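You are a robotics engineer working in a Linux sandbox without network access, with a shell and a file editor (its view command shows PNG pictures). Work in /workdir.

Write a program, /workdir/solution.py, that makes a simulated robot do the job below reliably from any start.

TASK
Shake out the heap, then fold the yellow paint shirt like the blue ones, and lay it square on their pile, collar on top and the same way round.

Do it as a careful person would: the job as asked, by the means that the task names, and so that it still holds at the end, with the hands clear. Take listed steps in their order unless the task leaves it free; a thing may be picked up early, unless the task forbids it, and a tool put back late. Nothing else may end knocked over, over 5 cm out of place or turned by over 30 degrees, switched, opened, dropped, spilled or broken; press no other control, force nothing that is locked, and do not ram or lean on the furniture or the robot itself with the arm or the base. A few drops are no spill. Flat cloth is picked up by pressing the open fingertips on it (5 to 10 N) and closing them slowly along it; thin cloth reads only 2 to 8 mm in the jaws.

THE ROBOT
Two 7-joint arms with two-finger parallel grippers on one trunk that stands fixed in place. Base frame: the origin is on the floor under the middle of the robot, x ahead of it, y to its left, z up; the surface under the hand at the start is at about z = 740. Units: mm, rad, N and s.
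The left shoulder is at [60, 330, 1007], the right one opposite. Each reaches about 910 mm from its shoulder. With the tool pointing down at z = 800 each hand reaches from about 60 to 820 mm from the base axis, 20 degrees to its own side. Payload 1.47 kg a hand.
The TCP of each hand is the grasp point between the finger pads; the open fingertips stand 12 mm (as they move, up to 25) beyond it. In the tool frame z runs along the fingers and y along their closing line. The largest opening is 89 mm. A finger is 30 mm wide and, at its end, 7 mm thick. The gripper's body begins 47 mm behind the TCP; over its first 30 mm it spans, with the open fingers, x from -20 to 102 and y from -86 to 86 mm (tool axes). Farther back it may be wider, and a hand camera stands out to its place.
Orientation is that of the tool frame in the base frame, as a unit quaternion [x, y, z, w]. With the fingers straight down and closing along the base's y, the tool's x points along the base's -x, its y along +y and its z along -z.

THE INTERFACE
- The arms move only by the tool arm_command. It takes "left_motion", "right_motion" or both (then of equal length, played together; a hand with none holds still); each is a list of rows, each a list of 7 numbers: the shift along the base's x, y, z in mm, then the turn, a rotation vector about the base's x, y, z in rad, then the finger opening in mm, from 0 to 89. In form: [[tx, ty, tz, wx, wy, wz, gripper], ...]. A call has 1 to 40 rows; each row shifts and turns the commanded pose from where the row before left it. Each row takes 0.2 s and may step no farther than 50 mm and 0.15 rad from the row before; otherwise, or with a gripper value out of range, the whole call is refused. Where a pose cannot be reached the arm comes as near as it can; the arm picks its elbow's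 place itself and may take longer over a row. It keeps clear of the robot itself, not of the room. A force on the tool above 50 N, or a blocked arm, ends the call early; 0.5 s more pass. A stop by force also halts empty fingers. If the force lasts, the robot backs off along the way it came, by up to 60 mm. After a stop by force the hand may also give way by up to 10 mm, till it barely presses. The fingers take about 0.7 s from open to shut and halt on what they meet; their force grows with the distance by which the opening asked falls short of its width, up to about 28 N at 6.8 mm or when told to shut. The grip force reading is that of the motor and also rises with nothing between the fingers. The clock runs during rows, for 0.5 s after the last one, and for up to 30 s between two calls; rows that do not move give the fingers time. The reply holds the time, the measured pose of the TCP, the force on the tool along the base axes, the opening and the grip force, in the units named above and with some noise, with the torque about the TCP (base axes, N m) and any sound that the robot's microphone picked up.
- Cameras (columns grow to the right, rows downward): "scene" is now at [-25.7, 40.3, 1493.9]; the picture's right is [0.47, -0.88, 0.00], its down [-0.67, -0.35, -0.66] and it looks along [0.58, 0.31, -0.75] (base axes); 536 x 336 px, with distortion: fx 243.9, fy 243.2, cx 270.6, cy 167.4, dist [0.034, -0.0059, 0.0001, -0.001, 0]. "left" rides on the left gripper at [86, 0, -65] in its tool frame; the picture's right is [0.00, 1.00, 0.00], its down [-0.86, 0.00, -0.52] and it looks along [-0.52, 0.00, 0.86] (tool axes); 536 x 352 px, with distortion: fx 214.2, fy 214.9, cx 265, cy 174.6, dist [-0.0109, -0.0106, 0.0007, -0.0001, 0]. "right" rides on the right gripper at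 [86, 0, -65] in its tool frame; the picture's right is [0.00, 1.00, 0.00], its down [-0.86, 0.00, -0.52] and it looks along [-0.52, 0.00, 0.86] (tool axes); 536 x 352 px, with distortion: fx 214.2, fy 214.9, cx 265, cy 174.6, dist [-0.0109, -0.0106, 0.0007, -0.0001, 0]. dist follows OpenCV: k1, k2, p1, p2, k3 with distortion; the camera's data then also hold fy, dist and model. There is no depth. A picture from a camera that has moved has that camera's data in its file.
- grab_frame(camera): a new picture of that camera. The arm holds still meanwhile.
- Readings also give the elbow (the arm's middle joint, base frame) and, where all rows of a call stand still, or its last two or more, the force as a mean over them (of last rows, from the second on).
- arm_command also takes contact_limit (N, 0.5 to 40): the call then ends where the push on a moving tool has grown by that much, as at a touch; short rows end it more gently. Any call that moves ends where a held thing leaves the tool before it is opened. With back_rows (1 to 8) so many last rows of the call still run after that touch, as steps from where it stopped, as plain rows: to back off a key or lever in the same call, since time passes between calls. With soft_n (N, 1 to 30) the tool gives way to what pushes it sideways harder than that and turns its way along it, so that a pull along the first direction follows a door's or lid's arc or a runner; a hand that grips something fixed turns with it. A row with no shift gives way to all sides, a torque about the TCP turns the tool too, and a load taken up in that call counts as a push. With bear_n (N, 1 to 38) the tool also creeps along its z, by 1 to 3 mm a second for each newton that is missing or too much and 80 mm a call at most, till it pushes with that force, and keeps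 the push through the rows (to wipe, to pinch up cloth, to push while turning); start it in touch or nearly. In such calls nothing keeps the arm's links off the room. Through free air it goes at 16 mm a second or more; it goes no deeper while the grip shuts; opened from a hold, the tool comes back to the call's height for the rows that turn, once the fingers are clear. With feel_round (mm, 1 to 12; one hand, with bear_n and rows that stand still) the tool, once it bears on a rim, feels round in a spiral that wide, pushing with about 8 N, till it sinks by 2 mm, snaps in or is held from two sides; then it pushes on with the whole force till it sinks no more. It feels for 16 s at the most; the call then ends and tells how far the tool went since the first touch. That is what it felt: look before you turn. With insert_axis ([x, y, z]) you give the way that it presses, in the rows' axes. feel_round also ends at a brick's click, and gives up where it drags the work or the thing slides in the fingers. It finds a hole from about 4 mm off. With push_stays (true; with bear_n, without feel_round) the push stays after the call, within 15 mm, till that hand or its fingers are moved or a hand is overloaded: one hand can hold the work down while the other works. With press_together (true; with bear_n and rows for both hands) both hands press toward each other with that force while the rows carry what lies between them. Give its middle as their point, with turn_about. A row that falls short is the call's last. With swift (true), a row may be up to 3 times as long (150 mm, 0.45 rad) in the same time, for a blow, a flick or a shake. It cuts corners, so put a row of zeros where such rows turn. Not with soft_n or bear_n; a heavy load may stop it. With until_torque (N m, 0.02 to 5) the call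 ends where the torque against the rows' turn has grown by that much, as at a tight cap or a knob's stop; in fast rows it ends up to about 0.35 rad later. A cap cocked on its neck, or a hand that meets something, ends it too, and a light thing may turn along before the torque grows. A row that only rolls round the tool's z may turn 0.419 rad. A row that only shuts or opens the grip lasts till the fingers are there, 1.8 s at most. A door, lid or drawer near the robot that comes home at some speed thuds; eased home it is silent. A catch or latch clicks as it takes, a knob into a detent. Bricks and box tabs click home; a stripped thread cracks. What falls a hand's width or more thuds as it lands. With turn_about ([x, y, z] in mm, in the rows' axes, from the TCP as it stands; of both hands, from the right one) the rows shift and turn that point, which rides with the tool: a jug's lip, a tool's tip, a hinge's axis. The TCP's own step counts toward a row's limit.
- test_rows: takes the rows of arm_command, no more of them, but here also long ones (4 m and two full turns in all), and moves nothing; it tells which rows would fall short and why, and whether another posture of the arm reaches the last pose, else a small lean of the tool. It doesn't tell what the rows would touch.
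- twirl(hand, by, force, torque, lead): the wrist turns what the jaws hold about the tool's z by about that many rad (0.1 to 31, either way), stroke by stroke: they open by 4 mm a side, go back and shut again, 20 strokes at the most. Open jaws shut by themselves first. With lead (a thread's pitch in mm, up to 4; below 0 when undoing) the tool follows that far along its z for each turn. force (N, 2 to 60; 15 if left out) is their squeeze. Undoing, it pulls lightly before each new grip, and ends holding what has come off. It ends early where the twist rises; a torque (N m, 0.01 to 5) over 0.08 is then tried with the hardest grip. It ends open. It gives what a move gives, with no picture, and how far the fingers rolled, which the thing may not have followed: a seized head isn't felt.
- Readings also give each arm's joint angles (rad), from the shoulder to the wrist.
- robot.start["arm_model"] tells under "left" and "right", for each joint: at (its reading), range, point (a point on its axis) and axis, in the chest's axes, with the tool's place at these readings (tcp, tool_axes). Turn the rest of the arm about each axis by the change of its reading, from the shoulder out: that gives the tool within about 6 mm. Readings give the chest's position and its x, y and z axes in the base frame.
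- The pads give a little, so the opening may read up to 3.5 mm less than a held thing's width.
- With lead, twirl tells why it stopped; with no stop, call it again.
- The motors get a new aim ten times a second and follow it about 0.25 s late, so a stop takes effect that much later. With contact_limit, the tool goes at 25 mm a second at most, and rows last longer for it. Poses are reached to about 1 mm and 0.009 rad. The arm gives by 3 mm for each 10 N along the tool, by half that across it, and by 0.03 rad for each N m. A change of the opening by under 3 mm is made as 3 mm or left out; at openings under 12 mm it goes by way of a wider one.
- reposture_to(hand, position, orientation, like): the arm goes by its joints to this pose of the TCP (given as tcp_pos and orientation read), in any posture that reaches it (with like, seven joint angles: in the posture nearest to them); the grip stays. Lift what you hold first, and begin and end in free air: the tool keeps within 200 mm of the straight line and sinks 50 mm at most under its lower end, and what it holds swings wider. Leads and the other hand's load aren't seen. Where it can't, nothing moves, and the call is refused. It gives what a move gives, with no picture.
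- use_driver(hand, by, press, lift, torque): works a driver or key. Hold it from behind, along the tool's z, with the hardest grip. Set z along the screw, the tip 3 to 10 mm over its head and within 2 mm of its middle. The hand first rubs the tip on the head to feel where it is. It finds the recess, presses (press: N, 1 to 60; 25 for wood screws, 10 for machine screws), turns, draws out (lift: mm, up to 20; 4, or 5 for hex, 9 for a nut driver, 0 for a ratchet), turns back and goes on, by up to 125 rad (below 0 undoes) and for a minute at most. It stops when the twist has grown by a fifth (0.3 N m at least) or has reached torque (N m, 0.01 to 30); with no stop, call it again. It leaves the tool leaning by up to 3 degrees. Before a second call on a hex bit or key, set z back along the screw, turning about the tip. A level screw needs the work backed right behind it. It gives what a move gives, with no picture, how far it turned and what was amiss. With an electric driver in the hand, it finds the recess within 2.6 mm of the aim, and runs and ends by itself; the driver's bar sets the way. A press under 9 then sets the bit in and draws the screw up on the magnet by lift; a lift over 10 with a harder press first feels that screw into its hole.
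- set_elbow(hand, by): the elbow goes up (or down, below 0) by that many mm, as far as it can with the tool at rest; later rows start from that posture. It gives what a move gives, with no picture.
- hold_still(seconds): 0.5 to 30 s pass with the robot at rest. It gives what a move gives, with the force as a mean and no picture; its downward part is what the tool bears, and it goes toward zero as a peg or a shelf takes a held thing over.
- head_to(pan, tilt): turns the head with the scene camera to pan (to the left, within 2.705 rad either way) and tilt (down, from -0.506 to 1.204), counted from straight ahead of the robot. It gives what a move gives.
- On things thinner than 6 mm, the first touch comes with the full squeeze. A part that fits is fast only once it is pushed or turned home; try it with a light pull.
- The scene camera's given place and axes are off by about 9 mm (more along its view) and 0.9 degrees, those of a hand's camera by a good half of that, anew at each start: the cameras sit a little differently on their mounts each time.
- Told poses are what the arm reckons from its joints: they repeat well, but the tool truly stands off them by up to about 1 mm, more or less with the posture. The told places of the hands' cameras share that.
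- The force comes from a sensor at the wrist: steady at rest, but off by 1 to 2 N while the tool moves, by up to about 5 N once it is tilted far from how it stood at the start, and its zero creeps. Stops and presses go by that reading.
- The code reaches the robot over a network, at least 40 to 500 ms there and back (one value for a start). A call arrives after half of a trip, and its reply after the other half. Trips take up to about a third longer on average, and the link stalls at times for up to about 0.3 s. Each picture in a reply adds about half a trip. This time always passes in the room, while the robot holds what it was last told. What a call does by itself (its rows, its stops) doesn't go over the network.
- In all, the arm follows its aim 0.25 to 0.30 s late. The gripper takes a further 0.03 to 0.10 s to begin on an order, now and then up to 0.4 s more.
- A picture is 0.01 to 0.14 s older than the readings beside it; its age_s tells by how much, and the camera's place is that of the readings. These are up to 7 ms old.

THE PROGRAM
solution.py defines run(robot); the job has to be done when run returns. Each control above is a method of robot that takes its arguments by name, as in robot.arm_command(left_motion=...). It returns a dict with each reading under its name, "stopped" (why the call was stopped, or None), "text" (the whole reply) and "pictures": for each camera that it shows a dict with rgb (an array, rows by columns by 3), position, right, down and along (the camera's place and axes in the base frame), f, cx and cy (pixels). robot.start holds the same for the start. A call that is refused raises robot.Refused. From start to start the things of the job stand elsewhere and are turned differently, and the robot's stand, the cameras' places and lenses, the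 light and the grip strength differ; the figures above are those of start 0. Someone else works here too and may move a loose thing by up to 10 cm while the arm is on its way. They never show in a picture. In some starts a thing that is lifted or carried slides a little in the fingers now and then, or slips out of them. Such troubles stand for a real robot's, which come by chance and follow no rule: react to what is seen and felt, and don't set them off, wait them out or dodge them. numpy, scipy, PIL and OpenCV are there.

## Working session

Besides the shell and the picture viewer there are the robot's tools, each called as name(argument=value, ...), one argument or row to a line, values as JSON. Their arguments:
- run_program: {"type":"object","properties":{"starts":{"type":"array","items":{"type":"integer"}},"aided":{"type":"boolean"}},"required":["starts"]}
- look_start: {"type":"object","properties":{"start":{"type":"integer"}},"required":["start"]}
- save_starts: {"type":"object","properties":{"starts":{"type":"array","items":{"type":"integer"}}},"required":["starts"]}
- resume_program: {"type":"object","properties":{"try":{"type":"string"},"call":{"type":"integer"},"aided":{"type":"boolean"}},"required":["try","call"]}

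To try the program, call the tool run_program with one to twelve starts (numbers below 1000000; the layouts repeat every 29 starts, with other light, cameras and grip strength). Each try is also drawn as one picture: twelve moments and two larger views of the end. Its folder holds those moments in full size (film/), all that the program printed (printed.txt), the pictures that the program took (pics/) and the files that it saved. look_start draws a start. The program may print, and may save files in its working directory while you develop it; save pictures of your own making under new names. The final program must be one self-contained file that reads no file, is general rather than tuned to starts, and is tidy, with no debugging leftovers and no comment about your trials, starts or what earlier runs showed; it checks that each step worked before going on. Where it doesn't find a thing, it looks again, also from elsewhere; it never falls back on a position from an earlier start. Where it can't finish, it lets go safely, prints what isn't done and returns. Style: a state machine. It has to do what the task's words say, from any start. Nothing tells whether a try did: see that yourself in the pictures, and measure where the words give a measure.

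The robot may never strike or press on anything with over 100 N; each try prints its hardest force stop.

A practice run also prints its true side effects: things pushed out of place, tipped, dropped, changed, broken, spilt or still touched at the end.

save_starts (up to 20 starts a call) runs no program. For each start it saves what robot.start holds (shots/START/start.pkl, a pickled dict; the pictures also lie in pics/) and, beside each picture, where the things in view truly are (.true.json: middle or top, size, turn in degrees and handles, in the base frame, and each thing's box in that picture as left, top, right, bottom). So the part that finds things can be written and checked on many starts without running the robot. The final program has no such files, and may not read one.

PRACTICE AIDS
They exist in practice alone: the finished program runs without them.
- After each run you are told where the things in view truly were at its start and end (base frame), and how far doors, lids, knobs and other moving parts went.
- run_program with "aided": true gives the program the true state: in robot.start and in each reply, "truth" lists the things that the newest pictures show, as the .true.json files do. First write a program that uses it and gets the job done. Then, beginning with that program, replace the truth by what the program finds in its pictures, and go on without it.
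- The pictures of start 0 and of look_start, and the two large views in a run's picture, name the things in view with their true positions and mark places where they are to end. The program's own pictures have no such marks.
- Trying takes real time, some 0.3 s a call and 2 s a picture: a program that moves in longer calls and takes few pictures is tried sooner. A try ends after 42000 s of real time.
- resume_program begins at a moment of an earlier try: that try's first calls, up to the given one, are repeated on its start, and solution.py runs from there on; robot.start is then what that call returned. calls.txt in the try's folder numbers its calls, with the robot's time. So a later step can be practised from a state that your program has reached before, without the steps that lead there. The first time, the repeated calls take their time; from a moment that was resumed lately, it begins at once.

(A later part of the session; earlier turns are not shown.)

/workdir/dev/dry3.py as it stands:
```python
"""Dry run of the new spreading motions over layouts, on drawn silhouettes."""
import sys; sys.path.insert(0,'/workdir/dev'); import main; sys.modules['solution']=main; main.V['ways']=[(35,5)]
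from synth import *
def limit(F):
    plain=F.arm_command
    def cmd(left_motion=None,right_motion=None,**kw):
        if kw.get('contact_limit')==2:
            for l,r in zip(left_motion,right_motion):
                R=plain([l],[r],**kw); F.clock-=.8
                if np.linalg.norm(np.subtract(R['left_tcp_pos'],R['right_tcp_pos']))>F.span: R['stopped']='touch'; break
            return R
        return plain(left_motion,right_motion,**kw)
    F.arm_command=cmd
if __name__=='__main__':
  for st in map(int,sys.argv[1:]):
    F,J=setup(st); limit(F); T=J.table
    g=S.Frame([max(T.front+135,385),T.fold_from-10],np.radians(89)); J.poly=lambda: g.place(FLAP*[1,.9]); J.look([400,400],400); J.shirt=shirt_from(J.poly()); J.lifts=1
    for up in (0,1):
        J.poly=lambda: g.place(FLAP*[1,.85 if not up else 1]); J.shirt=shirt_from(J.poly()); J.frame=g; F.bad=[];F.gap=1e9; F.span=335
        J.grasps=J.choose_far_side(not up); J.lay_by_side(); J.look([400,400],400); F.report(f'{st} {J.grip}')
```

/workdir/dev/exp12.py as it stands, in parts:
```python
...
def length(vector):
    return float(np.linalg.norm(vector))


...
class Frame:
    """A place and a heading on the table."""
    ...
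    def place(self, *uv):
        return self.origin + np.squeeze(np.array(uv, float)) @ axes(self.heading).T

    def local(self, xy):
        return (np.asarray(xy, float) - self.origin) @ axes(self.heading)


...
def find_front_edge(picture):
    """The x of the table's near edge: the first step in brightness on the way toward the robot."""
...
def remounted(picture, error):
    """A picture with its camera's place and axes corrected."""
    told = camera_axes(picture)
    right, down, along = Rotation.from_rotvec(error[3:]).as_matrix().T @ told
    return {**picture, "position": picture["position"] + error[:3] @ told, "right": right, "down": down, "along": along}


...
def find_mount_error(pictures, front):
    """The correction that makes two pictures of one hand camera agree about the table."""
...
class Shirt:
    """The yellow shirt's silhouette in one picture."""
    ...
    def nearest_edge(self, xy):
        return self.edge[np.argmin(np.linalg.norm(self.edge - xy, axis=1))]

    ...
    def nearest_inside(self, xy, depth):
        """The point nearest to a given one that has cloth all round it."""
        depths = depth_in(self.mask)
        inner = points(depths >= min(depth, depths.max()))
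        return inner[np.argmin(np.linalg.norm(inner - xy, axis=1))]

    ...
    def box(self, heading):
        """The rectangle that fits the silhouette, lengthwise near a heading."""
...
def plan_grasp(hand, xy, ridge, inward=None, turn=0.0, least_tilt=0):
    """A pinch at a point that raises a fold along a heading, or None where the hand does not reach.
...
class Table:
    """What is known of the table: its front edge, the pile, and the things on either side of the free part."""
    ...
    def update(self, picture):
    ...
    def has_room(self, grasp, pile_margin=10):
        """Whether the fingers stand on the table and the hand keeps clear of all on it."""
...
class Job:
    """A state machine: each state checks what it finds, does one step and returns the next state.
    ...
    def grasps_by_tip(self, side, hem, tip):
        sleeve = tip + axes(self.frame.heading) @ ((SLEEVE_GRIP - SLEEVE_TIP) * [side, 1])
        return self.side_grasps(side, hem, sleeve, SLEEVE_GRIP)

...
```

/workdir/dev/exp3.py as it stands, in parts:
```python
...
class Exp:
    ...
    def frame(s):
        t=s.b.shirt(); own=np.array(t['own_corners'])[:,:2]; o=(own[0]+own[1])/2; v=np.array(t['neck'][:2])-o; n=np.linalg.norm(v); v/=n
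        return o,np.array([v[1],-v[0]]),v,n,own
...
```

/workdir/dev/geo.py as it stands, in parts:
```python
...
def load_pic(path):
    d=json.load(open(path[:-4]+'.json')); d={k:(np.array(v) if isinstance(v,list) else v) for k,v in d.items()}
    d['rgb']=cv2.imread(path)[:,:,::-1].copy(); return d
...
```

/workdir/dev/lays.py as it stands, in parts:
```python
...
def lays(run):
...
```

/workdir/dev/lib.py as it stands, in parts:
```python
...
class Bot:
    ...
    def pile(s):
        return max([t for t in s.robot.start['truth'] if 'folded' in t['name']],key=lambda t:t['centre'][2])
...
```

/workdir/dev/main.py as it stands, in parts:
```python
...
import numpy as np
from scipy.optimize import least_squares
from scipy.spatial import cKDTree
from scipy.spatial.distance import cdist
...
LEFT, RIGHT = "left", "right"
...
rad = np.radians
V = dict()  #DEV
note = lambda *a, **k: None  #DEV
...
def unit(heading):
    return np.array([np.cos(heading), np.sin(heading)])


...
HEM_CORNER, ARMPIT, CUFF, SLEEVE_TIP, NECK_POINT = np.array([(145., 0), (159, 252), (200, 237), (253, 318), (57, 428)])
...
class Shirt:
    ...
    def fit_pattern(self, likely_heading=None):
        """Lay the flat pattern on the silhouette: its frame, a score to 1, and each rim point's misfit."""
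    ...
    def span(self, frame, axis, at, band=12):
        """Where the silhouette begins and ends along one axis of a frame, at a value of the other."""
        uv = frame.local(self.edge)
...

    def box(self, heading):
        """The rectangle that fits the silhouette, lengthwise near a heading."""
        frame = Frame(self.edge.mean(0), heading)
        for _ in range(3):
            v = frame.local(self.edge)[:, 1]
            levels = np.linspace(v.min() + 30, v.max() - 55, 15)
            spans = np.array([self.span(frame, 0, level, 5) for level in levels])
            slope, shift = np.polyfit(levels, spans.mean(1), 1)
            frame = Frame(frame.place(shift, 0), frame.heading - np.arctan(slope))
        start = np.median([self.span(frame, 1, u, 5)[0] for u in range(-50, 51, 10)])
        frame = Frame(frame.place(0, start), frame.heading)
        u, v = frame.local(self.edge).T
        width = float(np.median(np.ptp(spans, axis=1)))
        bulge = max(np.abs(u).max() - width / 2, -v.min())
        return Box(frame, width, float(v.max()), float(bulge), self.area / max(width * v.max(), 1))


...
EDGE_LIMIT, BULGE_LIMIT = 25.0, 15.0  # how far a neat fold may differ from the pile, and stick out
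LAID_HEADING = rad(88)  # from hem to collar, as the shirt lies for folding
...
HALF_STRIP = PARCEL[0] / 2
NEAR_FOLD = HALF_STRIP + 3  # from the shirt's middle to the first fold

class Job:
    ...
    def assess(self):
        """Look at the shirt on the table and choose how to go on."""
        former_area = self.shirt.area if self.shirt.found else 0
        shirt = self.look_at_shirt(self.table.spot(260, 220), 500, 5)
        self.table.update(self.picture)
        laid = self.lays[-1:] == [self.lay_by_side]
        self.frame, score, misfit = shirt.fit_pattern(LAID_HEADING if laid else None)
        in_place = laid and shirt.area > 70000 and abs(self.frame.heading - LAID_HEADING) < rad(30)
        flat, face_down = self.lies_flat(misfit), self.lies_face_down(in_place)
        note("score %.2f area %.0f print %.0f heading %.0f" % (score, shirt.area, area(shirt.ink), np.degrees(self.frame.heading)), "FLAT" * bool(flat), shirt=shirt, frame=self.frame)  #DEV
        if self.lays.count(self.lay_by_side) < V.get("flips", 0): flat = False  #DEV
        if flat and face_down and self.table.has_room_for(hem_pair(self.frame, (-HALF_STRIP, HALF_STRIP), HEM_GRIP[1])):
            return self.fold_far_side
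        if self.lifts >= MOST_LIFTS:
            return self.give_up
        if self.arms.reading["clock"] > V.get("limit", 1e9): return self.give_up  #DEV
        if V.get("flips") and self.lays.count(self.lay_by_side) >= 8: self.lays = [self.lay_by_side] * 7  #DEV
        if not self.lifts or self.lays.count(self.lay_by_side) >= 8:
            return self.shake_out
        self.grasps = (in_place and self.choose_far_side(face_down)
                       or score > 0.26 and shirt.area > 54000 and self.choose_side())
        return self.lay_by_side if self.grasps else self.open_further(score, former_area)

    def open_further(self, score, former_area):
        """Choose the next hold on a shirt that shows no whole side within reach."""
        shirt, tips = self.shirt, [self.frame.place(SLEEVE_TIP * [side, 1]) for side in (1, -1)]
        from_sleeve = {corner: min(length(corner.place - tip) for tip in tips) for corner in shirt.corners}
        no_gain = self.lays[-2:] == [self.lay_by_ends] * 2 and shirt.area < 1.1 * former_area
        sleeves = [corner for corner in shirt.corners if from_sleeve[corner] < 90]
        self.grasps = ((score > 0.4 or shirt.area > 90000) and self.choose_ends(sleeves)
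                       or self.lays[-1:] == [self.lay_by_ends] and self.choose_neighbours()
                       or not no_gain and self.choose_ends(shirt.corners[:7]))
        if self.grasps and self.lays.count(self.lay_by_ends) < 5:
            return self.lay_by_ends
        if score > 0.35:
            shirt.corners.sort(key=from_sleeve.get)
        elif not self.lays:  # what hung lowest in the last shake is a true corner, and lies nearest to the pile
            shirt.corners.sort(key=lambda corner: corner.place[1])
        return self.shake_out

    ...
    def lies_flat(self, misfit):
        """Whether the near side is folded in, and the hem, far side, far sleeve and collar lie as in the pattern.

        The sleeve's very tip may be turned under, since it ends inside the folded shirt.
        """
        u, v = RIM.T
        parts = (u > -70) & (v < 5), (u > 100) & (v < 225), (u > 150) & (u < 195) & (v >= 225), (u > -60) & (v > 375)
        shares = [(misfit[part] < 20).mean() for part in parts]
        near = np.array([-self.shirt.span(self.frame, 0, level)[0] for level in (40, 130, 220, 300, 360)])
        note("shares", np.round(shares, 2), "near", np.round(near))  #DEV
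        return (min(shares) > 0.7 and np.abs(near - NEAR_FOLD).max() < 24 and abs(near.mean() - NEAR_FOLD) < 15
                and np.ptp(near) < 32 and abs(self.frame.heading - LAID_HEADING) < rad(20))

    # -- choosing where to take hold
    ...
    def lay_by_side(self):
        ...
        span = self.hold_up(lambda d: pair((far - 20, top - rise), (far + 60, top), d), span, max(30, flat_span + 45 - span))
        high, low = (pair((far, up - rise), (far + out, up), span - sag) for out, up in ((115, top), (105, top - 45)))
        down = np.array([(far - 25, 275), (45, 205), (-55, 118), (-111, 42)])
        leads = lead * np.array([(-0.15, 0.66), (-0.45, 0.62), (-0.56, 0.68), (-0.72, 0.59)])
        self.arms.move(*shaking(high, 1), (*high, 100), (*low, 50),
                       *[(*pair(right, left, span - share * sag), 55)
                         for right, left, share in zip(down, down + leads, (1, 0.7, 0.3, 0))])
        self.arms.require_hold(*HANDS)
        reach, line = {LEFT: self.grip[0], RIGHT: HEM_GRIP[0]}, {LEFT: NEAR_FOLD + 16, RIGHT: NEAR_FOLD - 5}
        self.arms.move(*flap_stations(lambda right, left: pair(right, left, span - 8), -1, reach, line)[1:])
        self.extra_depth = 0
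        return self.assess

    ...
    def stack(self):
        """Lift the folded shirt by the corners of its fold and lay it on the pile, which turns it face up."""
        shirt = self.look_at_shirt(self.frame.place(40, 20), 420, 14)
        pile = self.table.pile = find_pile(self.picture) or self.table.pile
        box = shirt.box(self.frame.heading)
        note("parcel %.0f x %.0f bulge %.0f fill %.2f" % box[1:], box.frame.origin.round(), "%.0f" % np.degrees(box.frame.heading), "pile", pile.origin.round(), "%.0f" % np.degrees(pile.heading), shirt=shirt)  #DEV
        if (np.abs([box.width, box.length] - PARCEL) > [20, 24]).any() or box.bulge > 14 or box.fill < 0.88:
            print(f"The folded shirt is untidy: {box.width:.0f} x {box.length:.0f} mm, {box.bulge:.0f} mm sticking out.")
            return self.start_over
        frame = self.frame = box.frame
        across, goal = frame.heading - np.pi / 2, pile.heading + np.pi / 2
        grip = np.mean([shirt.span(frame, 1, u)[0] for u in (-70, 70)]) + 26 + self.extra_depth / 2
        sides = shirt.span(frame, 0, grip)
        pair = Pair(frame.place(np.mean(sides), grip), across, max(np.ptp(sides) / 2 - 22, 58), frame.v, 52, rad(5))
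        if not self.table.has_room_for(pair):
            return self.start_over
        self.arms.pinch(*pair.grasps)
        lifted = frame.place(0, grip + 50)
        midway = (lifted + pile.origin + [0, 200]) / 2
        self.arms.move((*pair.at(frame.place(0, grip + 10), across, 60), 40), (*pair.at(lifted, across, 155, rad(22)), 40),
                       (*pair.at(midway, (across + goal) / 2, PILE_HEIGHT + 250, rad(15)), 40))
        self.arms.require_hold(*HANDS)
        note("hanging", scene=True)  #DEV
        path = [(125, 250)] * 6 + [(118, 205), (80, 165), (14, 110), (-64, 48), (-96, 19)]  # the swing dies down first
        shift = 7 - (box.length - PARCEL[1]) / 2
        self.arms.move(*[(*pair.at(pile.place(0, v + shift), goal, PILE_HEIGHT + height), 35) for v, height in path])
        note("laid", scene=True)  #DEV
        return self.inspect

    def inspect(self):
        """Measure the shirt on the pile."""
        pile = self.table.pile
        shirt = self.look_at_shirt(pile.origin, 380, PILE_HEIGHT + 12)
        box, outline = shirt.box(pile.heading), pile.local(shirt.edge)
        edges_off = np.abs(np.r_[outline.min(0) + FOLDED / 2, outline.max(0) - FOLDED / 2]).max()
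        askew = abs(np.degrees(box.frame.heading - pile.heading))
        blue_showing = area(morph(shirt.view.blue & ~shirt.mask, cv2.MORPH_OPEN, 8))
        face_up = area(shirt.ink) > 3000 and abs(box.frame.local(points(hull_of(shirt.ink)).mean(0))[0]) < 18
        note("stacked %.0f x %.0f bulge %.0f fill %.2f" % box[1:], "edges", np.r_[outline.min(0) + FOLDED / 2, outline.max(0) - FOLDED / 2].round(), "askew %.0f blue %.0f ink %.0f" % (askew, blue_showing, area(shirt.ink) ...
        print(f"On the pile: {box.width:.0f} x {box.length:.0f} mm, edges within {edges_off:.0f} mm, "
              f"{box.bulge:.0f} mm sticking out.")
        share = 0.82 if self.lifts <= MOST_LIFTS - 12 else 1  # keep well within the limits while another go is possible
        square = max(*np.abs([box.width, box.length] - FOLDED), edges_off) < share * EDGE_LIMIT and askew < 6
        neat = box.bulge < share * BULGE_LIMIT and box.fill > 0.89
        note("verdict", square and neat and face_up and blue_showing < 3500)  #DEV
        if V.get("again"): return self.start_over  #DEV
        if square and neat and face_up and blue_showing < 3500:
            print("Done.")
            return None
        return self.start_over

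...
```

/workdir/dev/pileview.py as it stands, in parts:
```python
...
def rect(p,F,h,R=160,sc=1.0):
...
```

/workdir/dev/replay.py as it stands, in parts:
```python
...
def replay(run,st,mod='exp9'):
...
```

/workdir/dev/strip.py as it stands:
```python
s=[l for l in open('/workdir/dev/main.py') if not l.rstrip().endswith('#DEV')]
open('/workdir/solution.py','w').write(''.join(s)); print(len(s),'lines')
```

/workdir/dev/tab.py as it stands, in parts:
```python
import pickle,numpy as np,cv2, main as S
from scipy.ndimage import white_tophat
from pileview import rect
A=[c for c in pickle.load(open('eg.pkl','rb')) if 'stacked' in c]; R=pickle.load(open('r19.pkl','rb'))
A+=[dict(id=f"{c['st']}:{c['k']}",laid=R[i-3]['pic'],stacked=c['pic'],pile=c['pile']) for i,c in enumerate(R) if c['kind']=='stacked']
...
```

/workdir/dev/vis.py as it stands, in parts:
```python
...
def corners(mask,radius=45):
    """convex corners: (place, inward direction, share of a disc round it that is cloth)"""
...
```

View /workdir/dev/v.png

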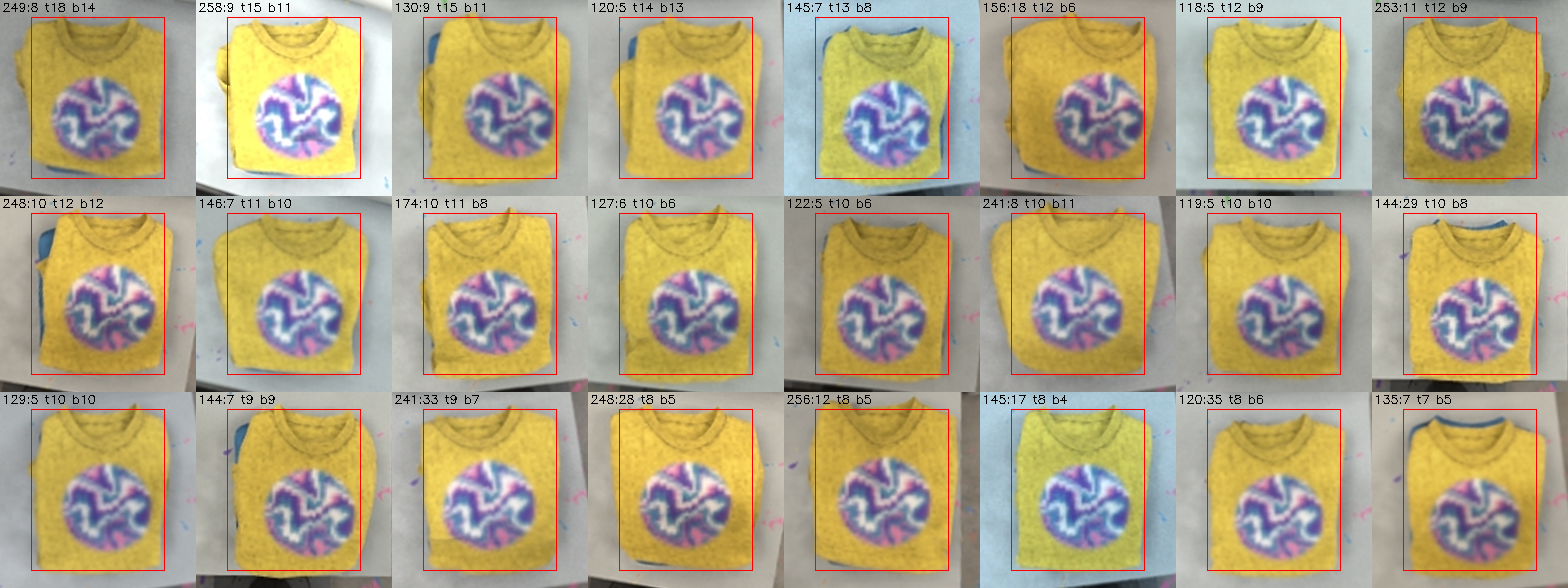

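```bash
cd /workdir/dev && python - <<'E'
import pickle,numpy as np,cv2, main as S
from pileview import rect
R=pickle.load(open('r19.pkl','rb')); ims=[]
for c in R:
    if c['kind']!='parcel': continue
    t=S.Shirt(c['pic'],S.TABLE+14); b=t.box(S.LAID_HEADING); F=S.Frame(b.frame.place(0,b.length/2),b.frame.heading); e=b.frame.local(t.edge)
    im=rect(c['pic'],F,14,R=135,sc=1.0); cv2.putText(im,f"{c['st']}:{c['k']} b{b.bulge:.0f} near{-e[:,0].min()-b.width/2:.0f} far{e[:,0].max()-b.width/2:.0f} fold{-e[:,1].min():.0f}",(2,11),0,.42,(0,0,0)); ims.append(im)
ims+=[ims[0]*0]*(-len(ims)%5); cv2.imwrite('v.png',np.vstack([np.hstack(ims[i:i+5]) for i in range(0,len(ims),5)]))
E
grep -n "stack\|arm near" ../runs/019_start240/printed.txt; tail -22 ../runs/019_start240/calls.txt | cut -c1-160
```

```text
1:stack broke off: stopped in row 5 (left hand): the arm was blocked (arm near the other arm); the commanded 
35 102.8 s grab_frame
36 106.2 s arm_command
37 108.8 s arm_command
38 111.3 s arm_command
39 114.1 s arm_command
40 117.1 s arm_command
41 118.4 s set_elbow
42 118.6 s grab_frame
43 121.3 s arm_command
44 124.0 s arm_command
45 126.5 s arm_command
46 131.7 s arm_command
47 133.6 s arm_command
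48 136.8 s arm_command
49 136.9 s grab_frame
50 139.9 s arm_command
51 142.6 s arm_command
52 145.0 s arm_command
53 148.1 s arm_command
54 154.1 s arm_command
55 157.1 s arm_command
56 157.2 s grab_frame
```

View /workdir/dev/v.png

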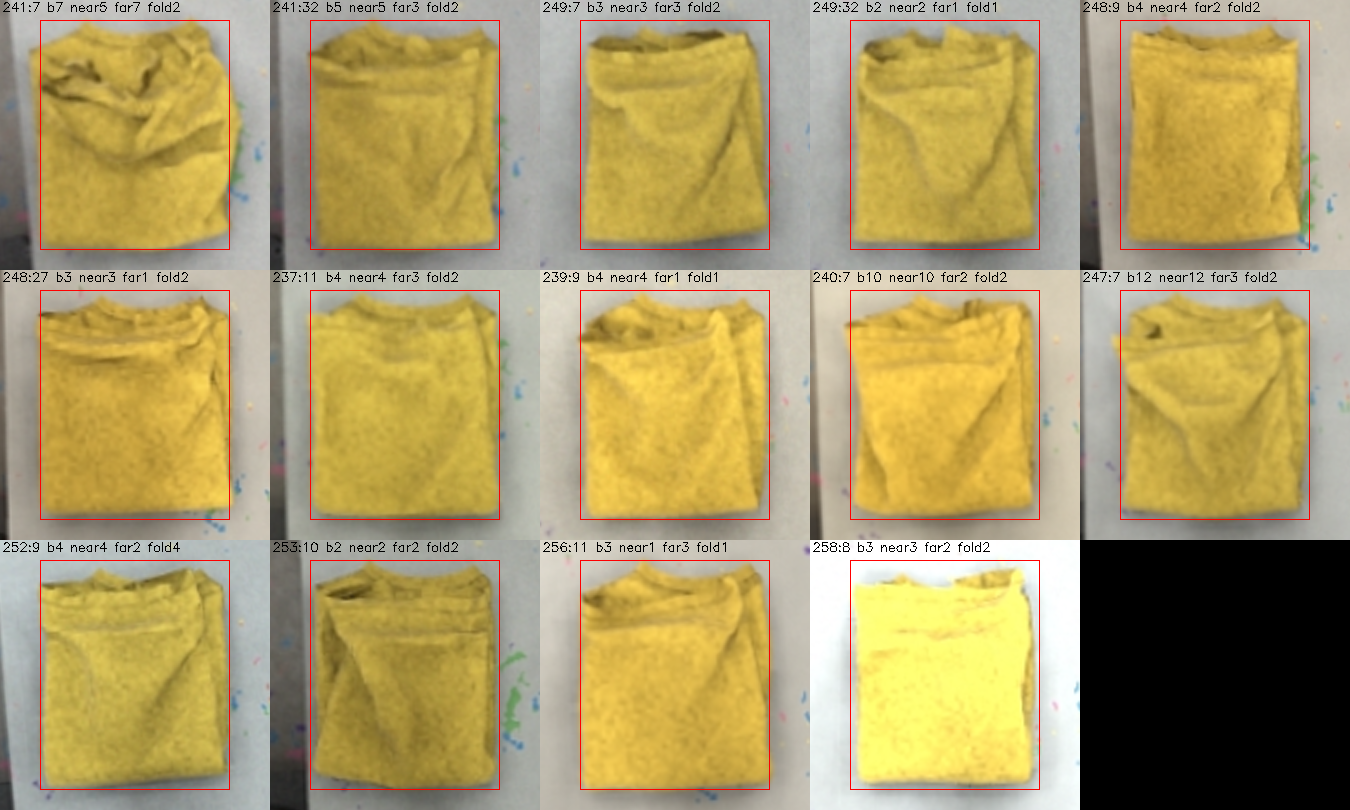

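```bash
cd /workdir/dev && python - <<'E'
import pickle,numpy as np, main as N, replay, glob
from geo import load_pic
R=pickle.load(open('r19.pkl','rb'))
for st,ks in ((246,(3,4,5,6,13,14,17)),(249,(11,22,23)),(237,(3,4)),(248,(13,22)),(253,(3,4,5))):
    P=[load_pic(f) for f in sorted(glob.glob(f'../runs/019_start{st}/pics/*left.png'))[:2]]; front=N.find_front_edge(P[1]); T=N.Table(front); T.update(N.remounted(P[1],N.find_mount_error(P,front)))
    for c in R:
        if c['st']!=st or c['k'] not in ks: continue
        K=N.Job.__new__(N.Job); K.table=T; K.extra_depth=0; sh=K.shirt=N.Shirt(c['pic']); f=K.frame=N.Frame(*c['frame']); s=f"{st}:{c['k']} {c['text'][6:10]} h{np.degrees(f.heading):.0f}"
        for side in (1,-1):
            hem,tip=f.place(N.HEM_CORNER*[side,1]),f.place(N.SLEEVE_TIP*[side,1]); hs,ts=sh.nearest_edge(hem),sh.nearest_edge(tip)
            g=K.grasps_by_tip(side,hs,ts); at=sh.nearest_inside(hs,22); r=N.plan_grasp('right',at,f.heading); l=N.plan_grasp('left',sh.nearest_inside(ts,22),f.heading)
            s+=f" | hem {N.length(hs-hem):.0f} tip {N.length(ts-tip):.0f} ok {bool(g):d} R{bool(r):d}{T.has_room(r):d} L{bool(l):d}{T.has_room(l):d} {hs.round().astype(int)}"
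        print(s)
E
```

```text
246:3 0.34 h3 | hem 132 tip 15 ok 0 R11 L10 [269 281] | hem 264 tip 93 ok 0 R00 L11 [351 473]
246:4 0.27 h104 | hem 14 tip 58 ok 1 R11 L11 [444 385] | hem 83 tip 259 ok 1 R11 L11 [246 362]
246:5 0.24 h-12 | hem 152 tip 129 ok 0 R11 L11 [260 322] | hem 236 tip 14 ok 0 R00 L11 [389 553]
246:6 0.24 h-80 | hem 136 tip 148 ok 0 R00 L11 [264 688] | hem 160 tip 19 ok 0 R00 L11 [384 686]
246:13 0.34 h103 | hem 1 tip 56 ok 0 R00 L11 [550 353] | hem 33 tip 292 ok 1 R11 L11 [300 286]
246:14 0.25 h64 | hem 21 tip 137 ok 1 R11 L11 [445 312] | hem 56 tip 123 ok 1 R11 L11 [240 419]
246:17 0.40 h4 | hem 105 tip 10 ok 0 R11 L11 [290 332] | hem 254 tip 53 ok 0 R00 L11 [382 502]
249:11 0.25 h100 | hem 35 tip 102 ok 1 R11 L11 [504 330] | hem 4 tip 250 ok 1 R11 L11 [249 281]
249:22 0.42 h186 | hem 23 tip 74 ok 0 R00 L11 [476 658] | hem 10 tip 104 ok 0 R00 L11 [519 394]
249:23 0.30 h255 | hem 71 tip 168 ok 0 R00 L00 [242 638] | hem 3 tip 40 ok 0 R00 L11 [466 612]
237:3 0.28 h-15 | hem 225 tip 16 ok 0 R11 L11 [266 292] | hem 249 tip 68 ok 0 R00 L11 [362 557]
237:4 0.29 h158 | hem 5 tip 120 ok 0 R00 L11 [516 470] | hem 72 tip 153 ok 0 R11 L10 [394 272]
248:13 0.29 h23 | hem 17 tip 96 ok 1 R11 L11 [337 145] | hem 163 tip 22 ok 1 R11 L11 [368 364]
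248:22 0.38 h268 | hem 2 tip 113 ok 0 R10 L10 [276 463] | hem 9 tip 116 ok 0 R00 L11 [560 448]
253:3 0.25 h124 | hem 15 tip 8 ok 1 R11 L11 [540 305] | hem 22 tip 301 ok 0 R11 L11 [334 141]
253:4 0.32 h-66 | hem 205 tip 112 ok 0 R11 L10 [311 461] | hem 153 tip 17 ok 0 R00 L11 [336 512]
253:5 0.50 h163 | hem 6 tip 41 ok 0 R00 L11 [686 376] | hem 8 tip 40 ok 0 R10 L11 [598  96]
```

```bash
cd /workdir/dev && python - <<'E'
s=open('main.py').read()
def rep(a,b):
    global s
    assert s.count(a)==1,(s.count(a),a); s=s.replace(a,b)
rep('''from scipy.optimize import least_squares
''','''from scipy.ndimage import white_tophat
from scipy.optimize import least_squares
''')
rep('''    def box(self, heading):
''','''    def highest_tab(self, frame):
        """How far any short stretch of either side stands out from the rest of that side."""
        v = frame.local(self.edge)[:, 1]
        sides = np.array([self.span(frame, 0, level, 3) for level in np.arange(v.min() + 2, v.max(), 4)]) * [-1, 1]
        return float(white_tophat(sides, (25, 1)).max())

    def box(self, heading):
''')
rep('''NEAR_FOLD = HALF_STRIP + 3 ''','''NEAR_FOLD = HALF_STRIP + 5.5 ''')
rep('''{LEFT: NEAR_FOLD + 16, RIGHT: NEAR_FOLD - 9}''' if False else '''{LEFT: NEAR_FOLD + 16, RIGHT: NEAR_FOLD - 5}''','''{LEFT: NEAR_FOLD + 0.15 * lead, RIGHT: NEAR_FOLD - 9}''')
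rep('''        return (min(shares) > 0.7 and np.abs(near - NEAR_FOLD).max() < 24 and abs(near.mean() - NEAR_FOLD) < 15
                and np.ptp(near) < 32 and abs(self.frame.heading - LAID_HEADING) < rad(20))
''','''        corner_cut = ((HEM_CORNER - self.frame.local(self.shirt.edge)) @ unit(rad(-45))).min()
        return (min(shares) > 0.7 and corner_cut < 20 and abs(self.frame.heading - LAID_HEADING) < rad(20)
                and np.abs(near - NEAR_FOLD).max() < 24 and abs(near.mean() - NEAR_FOLD) < 14 and np.ptp(near) < 32)
''')
rep('''        if V.get("flips") and self.lays.count(self.lay_by_side) >= 8: self.lays = [self.lay_by_side] * 7  #DEV
        if not self.lifts or self.lays.count(self.lay_by_side) >= 8:
            return self.shake_out
''','''        if not self.lifts:
            return self.shake_out
        if self.lays.count(self.lay_by_side) >= (6 if face_down else 8):  # pleats that last so long do not fall out
            shirt.corners.sort(key=self.from_sleeve)
            return self.shake_out
''')
rep('''    def open_further(self, score, former_area):
        """Choose the next hold on a shirt that shows no whole side within reach."""
        shirt, tips = self.shirt, [self.frame.place(SLEEVE_TIP * [side, 1]) for side in (1, -1)]
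        from_sleeve = {corner: min(length(corner.place - tip) for tip in tips) for corner in shirt.corners}
''','''    def from_sleeve(self, corner):
        return min(length(corner.place - self.frame.place(SLEEVE_TIP * [side, 1])) for side in (1, -1))

    def open_further(self, score, former_area):
        """Choose the next hold on a shirt that shows no whole side within reach."""
        shirt = self.shirt
''')
rep('if from_sleeve[corner] < 90]','if self.from_sleeve(corner) < 90]')
rep('key=from_sleeve.get)','key=self.from_sleeve)')
rep('or box.bulge > 14 or box.fill < 0.88','or box.bulge > 18 or box.fill < 0.88')
rep('''        askew = abs(np.degrees(box.frame.heading - pile.heading))
''','''        askew = abs(np.degrees(box.frame.heading - pile.heading))
        sticking_out = max(box.bulge, shirt.highest_tab(pile)) + 2.5  # seen from above, the lower layers look smaller
''')
rep('''f"{box.bulge:.0f} mm sticking out.")
        share''','''f"{sticking_out:.0f} mm sticking out.")
        share''')
rep('neat = box.bulge < share * BULGE_LIMIT and box.fill > 0.89','neat = sticking_out < BULGE_LIMIT and box.fill > 0.89')
open('main.py','w').write(s)
E
cat > chk.py <<'E'
import pickle,numpy as np, main as N, exp12 as O
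A=[c for c in pickle.load(open('eg.pkl','rb')) if 'stacked' in c]; R=pickle.load(open('r19.pkl','rb'))
A+=[dict(id=f"{c['st']}:{c['k']}",stacked=c['pic'],pile=c['pile']) for c in R if c['kind']=='stacked']
n=[0,0]
for c in A:
    r=[]; 
    for M in (O,N):
        J=M.Job.__new__(M.Job); J.lifts=5; J.table=M.Table(250); J.table.pile=M.Frame(*c['pile']); J.look_at_shirt=lambda *a:M.Shirt(c['stacked'],M.TABLE+54); said=[]; M.print=said.append
        r.append(J.inspect() is None)
    n=np.add(n,r)
    if r[0]!=r[1]: print(c['id'],r,said[0])
print('accepted old/new',n,len(A))
for c in R:
    if c['kind']!='score' or c['lays'][-1:]!=['lay_by_side'] or int(c['text'].split()[5])>30 or float(c['text'][6:10])<.4: continue
    sh=N.Shirt(c['pic']); f,sc,m=sh.fit_pattern(N.LAID_HEADING); r=[]
    for M in (O,N): J=M.Job.__new__(M.Job); J.shirt=sh; J.frame=f; r.append(bool(J.lies_flat(m)))
    if r[0]!=r[1]: print('flat',c['st'],c['k'],r)
E
python chk.py
```

```text
145:7 [True, False] On the pile: 170 x 224 mm, edges within 15 mm, 16 mm sticking out.
248:10 [False, True] On the pile: 171 x 227 mm, edges within 10 mm, 15 mm sticking out.
258:9 [True, False] On the pile: 186 x 219 mm, edges within 16 mm, 18 mm sticking out.
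accepted old/new [32 31] 42
flat 241 5 [True, False]
```

```bash
cd /workdir/dev && sed -i 's/shirt.highest_tab(pile)) + 2.5  #/shirt.highest_tab(pile)) + 3  #/' main.py && sed -i '/^for c in R:/,$d' chk.py && python chk.py && timeout 200 python synth.py 1 14 2>&1 | cut -c1-120 | tail -2; timeout 200 python dry3.py 14 2>&1 | cut -c1-120 | tail -2; timeout 300 python - <<'E'
import replay
for st in (241,252):
    S,J,log=replay.replay('019',st,'main'); print(st,' '.join(x.replace('lay_by_','') for e in log for x in e['states'] if x not in('hanging','laid','shake')))
E
python strip.py; cp main.py exp13.py; cp ../solution.py sol020.py; cd ..; awk 'length>125' solution.py | wc -l; grep -c "DEV\|V\.get\|note(" solution.py; python -c "import solution"; diff dev/sol019.py solution.py | cut -c1-150
```

```text
145:7 [True, False] On the pile: 170 x 224 mm, edges within 15 mm, 16 mm sticking out.
258:9 [True, False] On the pile: 186 x 219 mm, edges within 16 mm, 18 mm sticking out.
accepted old/new [32 30] 42
1 inspect clock 49 gap 14(pinch:4/5:L24R22) {'left': [-0.4, 2.4], 'right': [-2.1, 1.8]} [array([452., 230., 810.]), arra
14 inspect clock 49 gap 14(pinch:4/6:L24R22) {'left': [-0.5, 2.2], 'right': [-2.1, 1.8]} [array([452., 266., 878.]), arr
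14 [222. 312.] clock 23 gap 129(move:4/6:L25R22) {'left': [-0.3, 2.2], 'right': [-2.1, -0.1]}  bad 0
14 [178. 342.] clock 19 gap 139(move:2/5:L24R22) {'left': [-0.3, 1.1], 'right': [-0.8, -0.1]}  bad 0
241 survey shake_out ends side side side side shake_out pick_up shake_out pick_up side side side side side side side shake_out ends ends ends side shake_out ends ends ends side side side fold_far_side fold_in_half stack inspect
252 survey shake_out ends side side side side fold_far_side fold_in_half stack inspect
1228 lines
0
0
6a7
> from scipy.ndimage import white_tophat
389a391,396
>     def highest_tab(self, frame):
>         """How far any short stretch of either side stands out from the rest of that side."""
>         v = frame.local(self.edge)[:, 1]
>         sides = np.array([self.span(frame, 0, level, 3) for level in np.arange(v.min() + 2, v.max(), 4)]) * [-1, 1]
>         return float(white_tophat(sides, (25, 1)).max())
> 
752c759
< NEAR_FOLD = HALF_STRIP + 3  # from the shirt's middle to the first fold
---
> NEAR_FOLD = HALF_STRIP + 5.5  # from the shirt's middle to the first fold
845c852,855
<         if not self.lifts or self.lays.count(self.lay_by_side) >= 8:
---
>         if not self.lifts:
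>             return self.shake_out
>         if self.lays.count(self.lay_by_side) >= (6 if face_down else 8):  # pleats that last so long do not fall out
>             shirt.corners.sort(key=self.from_sleeve)
850a861,863
>     def from_sleeve(self, corner):
>         return min(length(corner.place - self.frame.place(SLEEVE_TIP * [side, 1])) for side in (1, -1))
> 
853,854c866
<         shirt, tips = self.shirt, [self.frame.place(SLEEVE_TIP * [side, 1]) for side in (1, -1)]
<         from_sleeve = {corner: min(length(corner.place - tip) for tip in tips) for corner in shirt.corners}
---
>         shirt = self.shirt
856c868
<         sleeves = [corner for corner in shirt.corners if from_sleeve[corner] < 90]
---
>         sleeves = [corner for corner in shirt.corners if self.from_sleeve(corner) < 90]
863c875
<             shirt.corners.sort(key=from_sleeve.get)
---
>             shirt.corners.sort(key=self.from_sleeve)
884,885c896,898
<         return (min(shares) > 0.7 and np.abs(near - NEAR_FOLD).max() < 24 and abs(near.mean() - NEAR_FOLD) < 15
<                 and np.ptp(near) < 32 and abs(self.frame.heading - LAID_HEADING) < rad(20))
---
>         corner_cut = ((HEM_CORNER - self.frame.local(self.shirt.edge)) @ unit(rad(-45))).min()
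>         return (min(shares) > 0.7 and corner_cut < 20 and abs(self.frame.heading - LAID_HEADING) < rad(20)
>                 and np.abs(near - NEAR_FOLD).max() < 24 and abs(near.mean() - NEAR_FOLD) < 14 and np.ptp(near) < 32)
1071c1084
<         reach, line = {LEFT: self.grip[0], RIGHT: HEM_GRIP[0]}, {LEFT: NEAR_FOLD + 16, RIGHT: NEAR_FOLD - 5}
---
>         reach, line = {LEFT: self.grip[0], RIGHT: HEM_GRIP[0]}, {LEFT: NEAR_FOLD + 0.15 * lead, RIGHT: NEAR_FOLD - 9}
1130c1143
<         if (np.abs([box.width, box.length] - PARCEL) > [20, 24]).any() or box.bulge > 14 or box.fill < 0.88:
---
>         if (np.abs([box.width, box.length] - PARCEL) > [20, 24]).any() or box.bulge > 18 or box.fill < 0.88:
1157a1171
>         sticking_out = max(box.bulge, shirt.highest_tab(pile)) + 3  # seen from above, the lower layers look smaller
1161c1175
<               f"{box.bulge:.0f} mm sticking out.")
---
>               f"{sticking_out:.0f} mm sticking out.")
1164c1178
<         neat = box.bulge < share * BULGE_LIMIT and box.fill > 0.89
---
>         neat = sticking_out < BULGE_LIMIT and box.fill > 0.89
```

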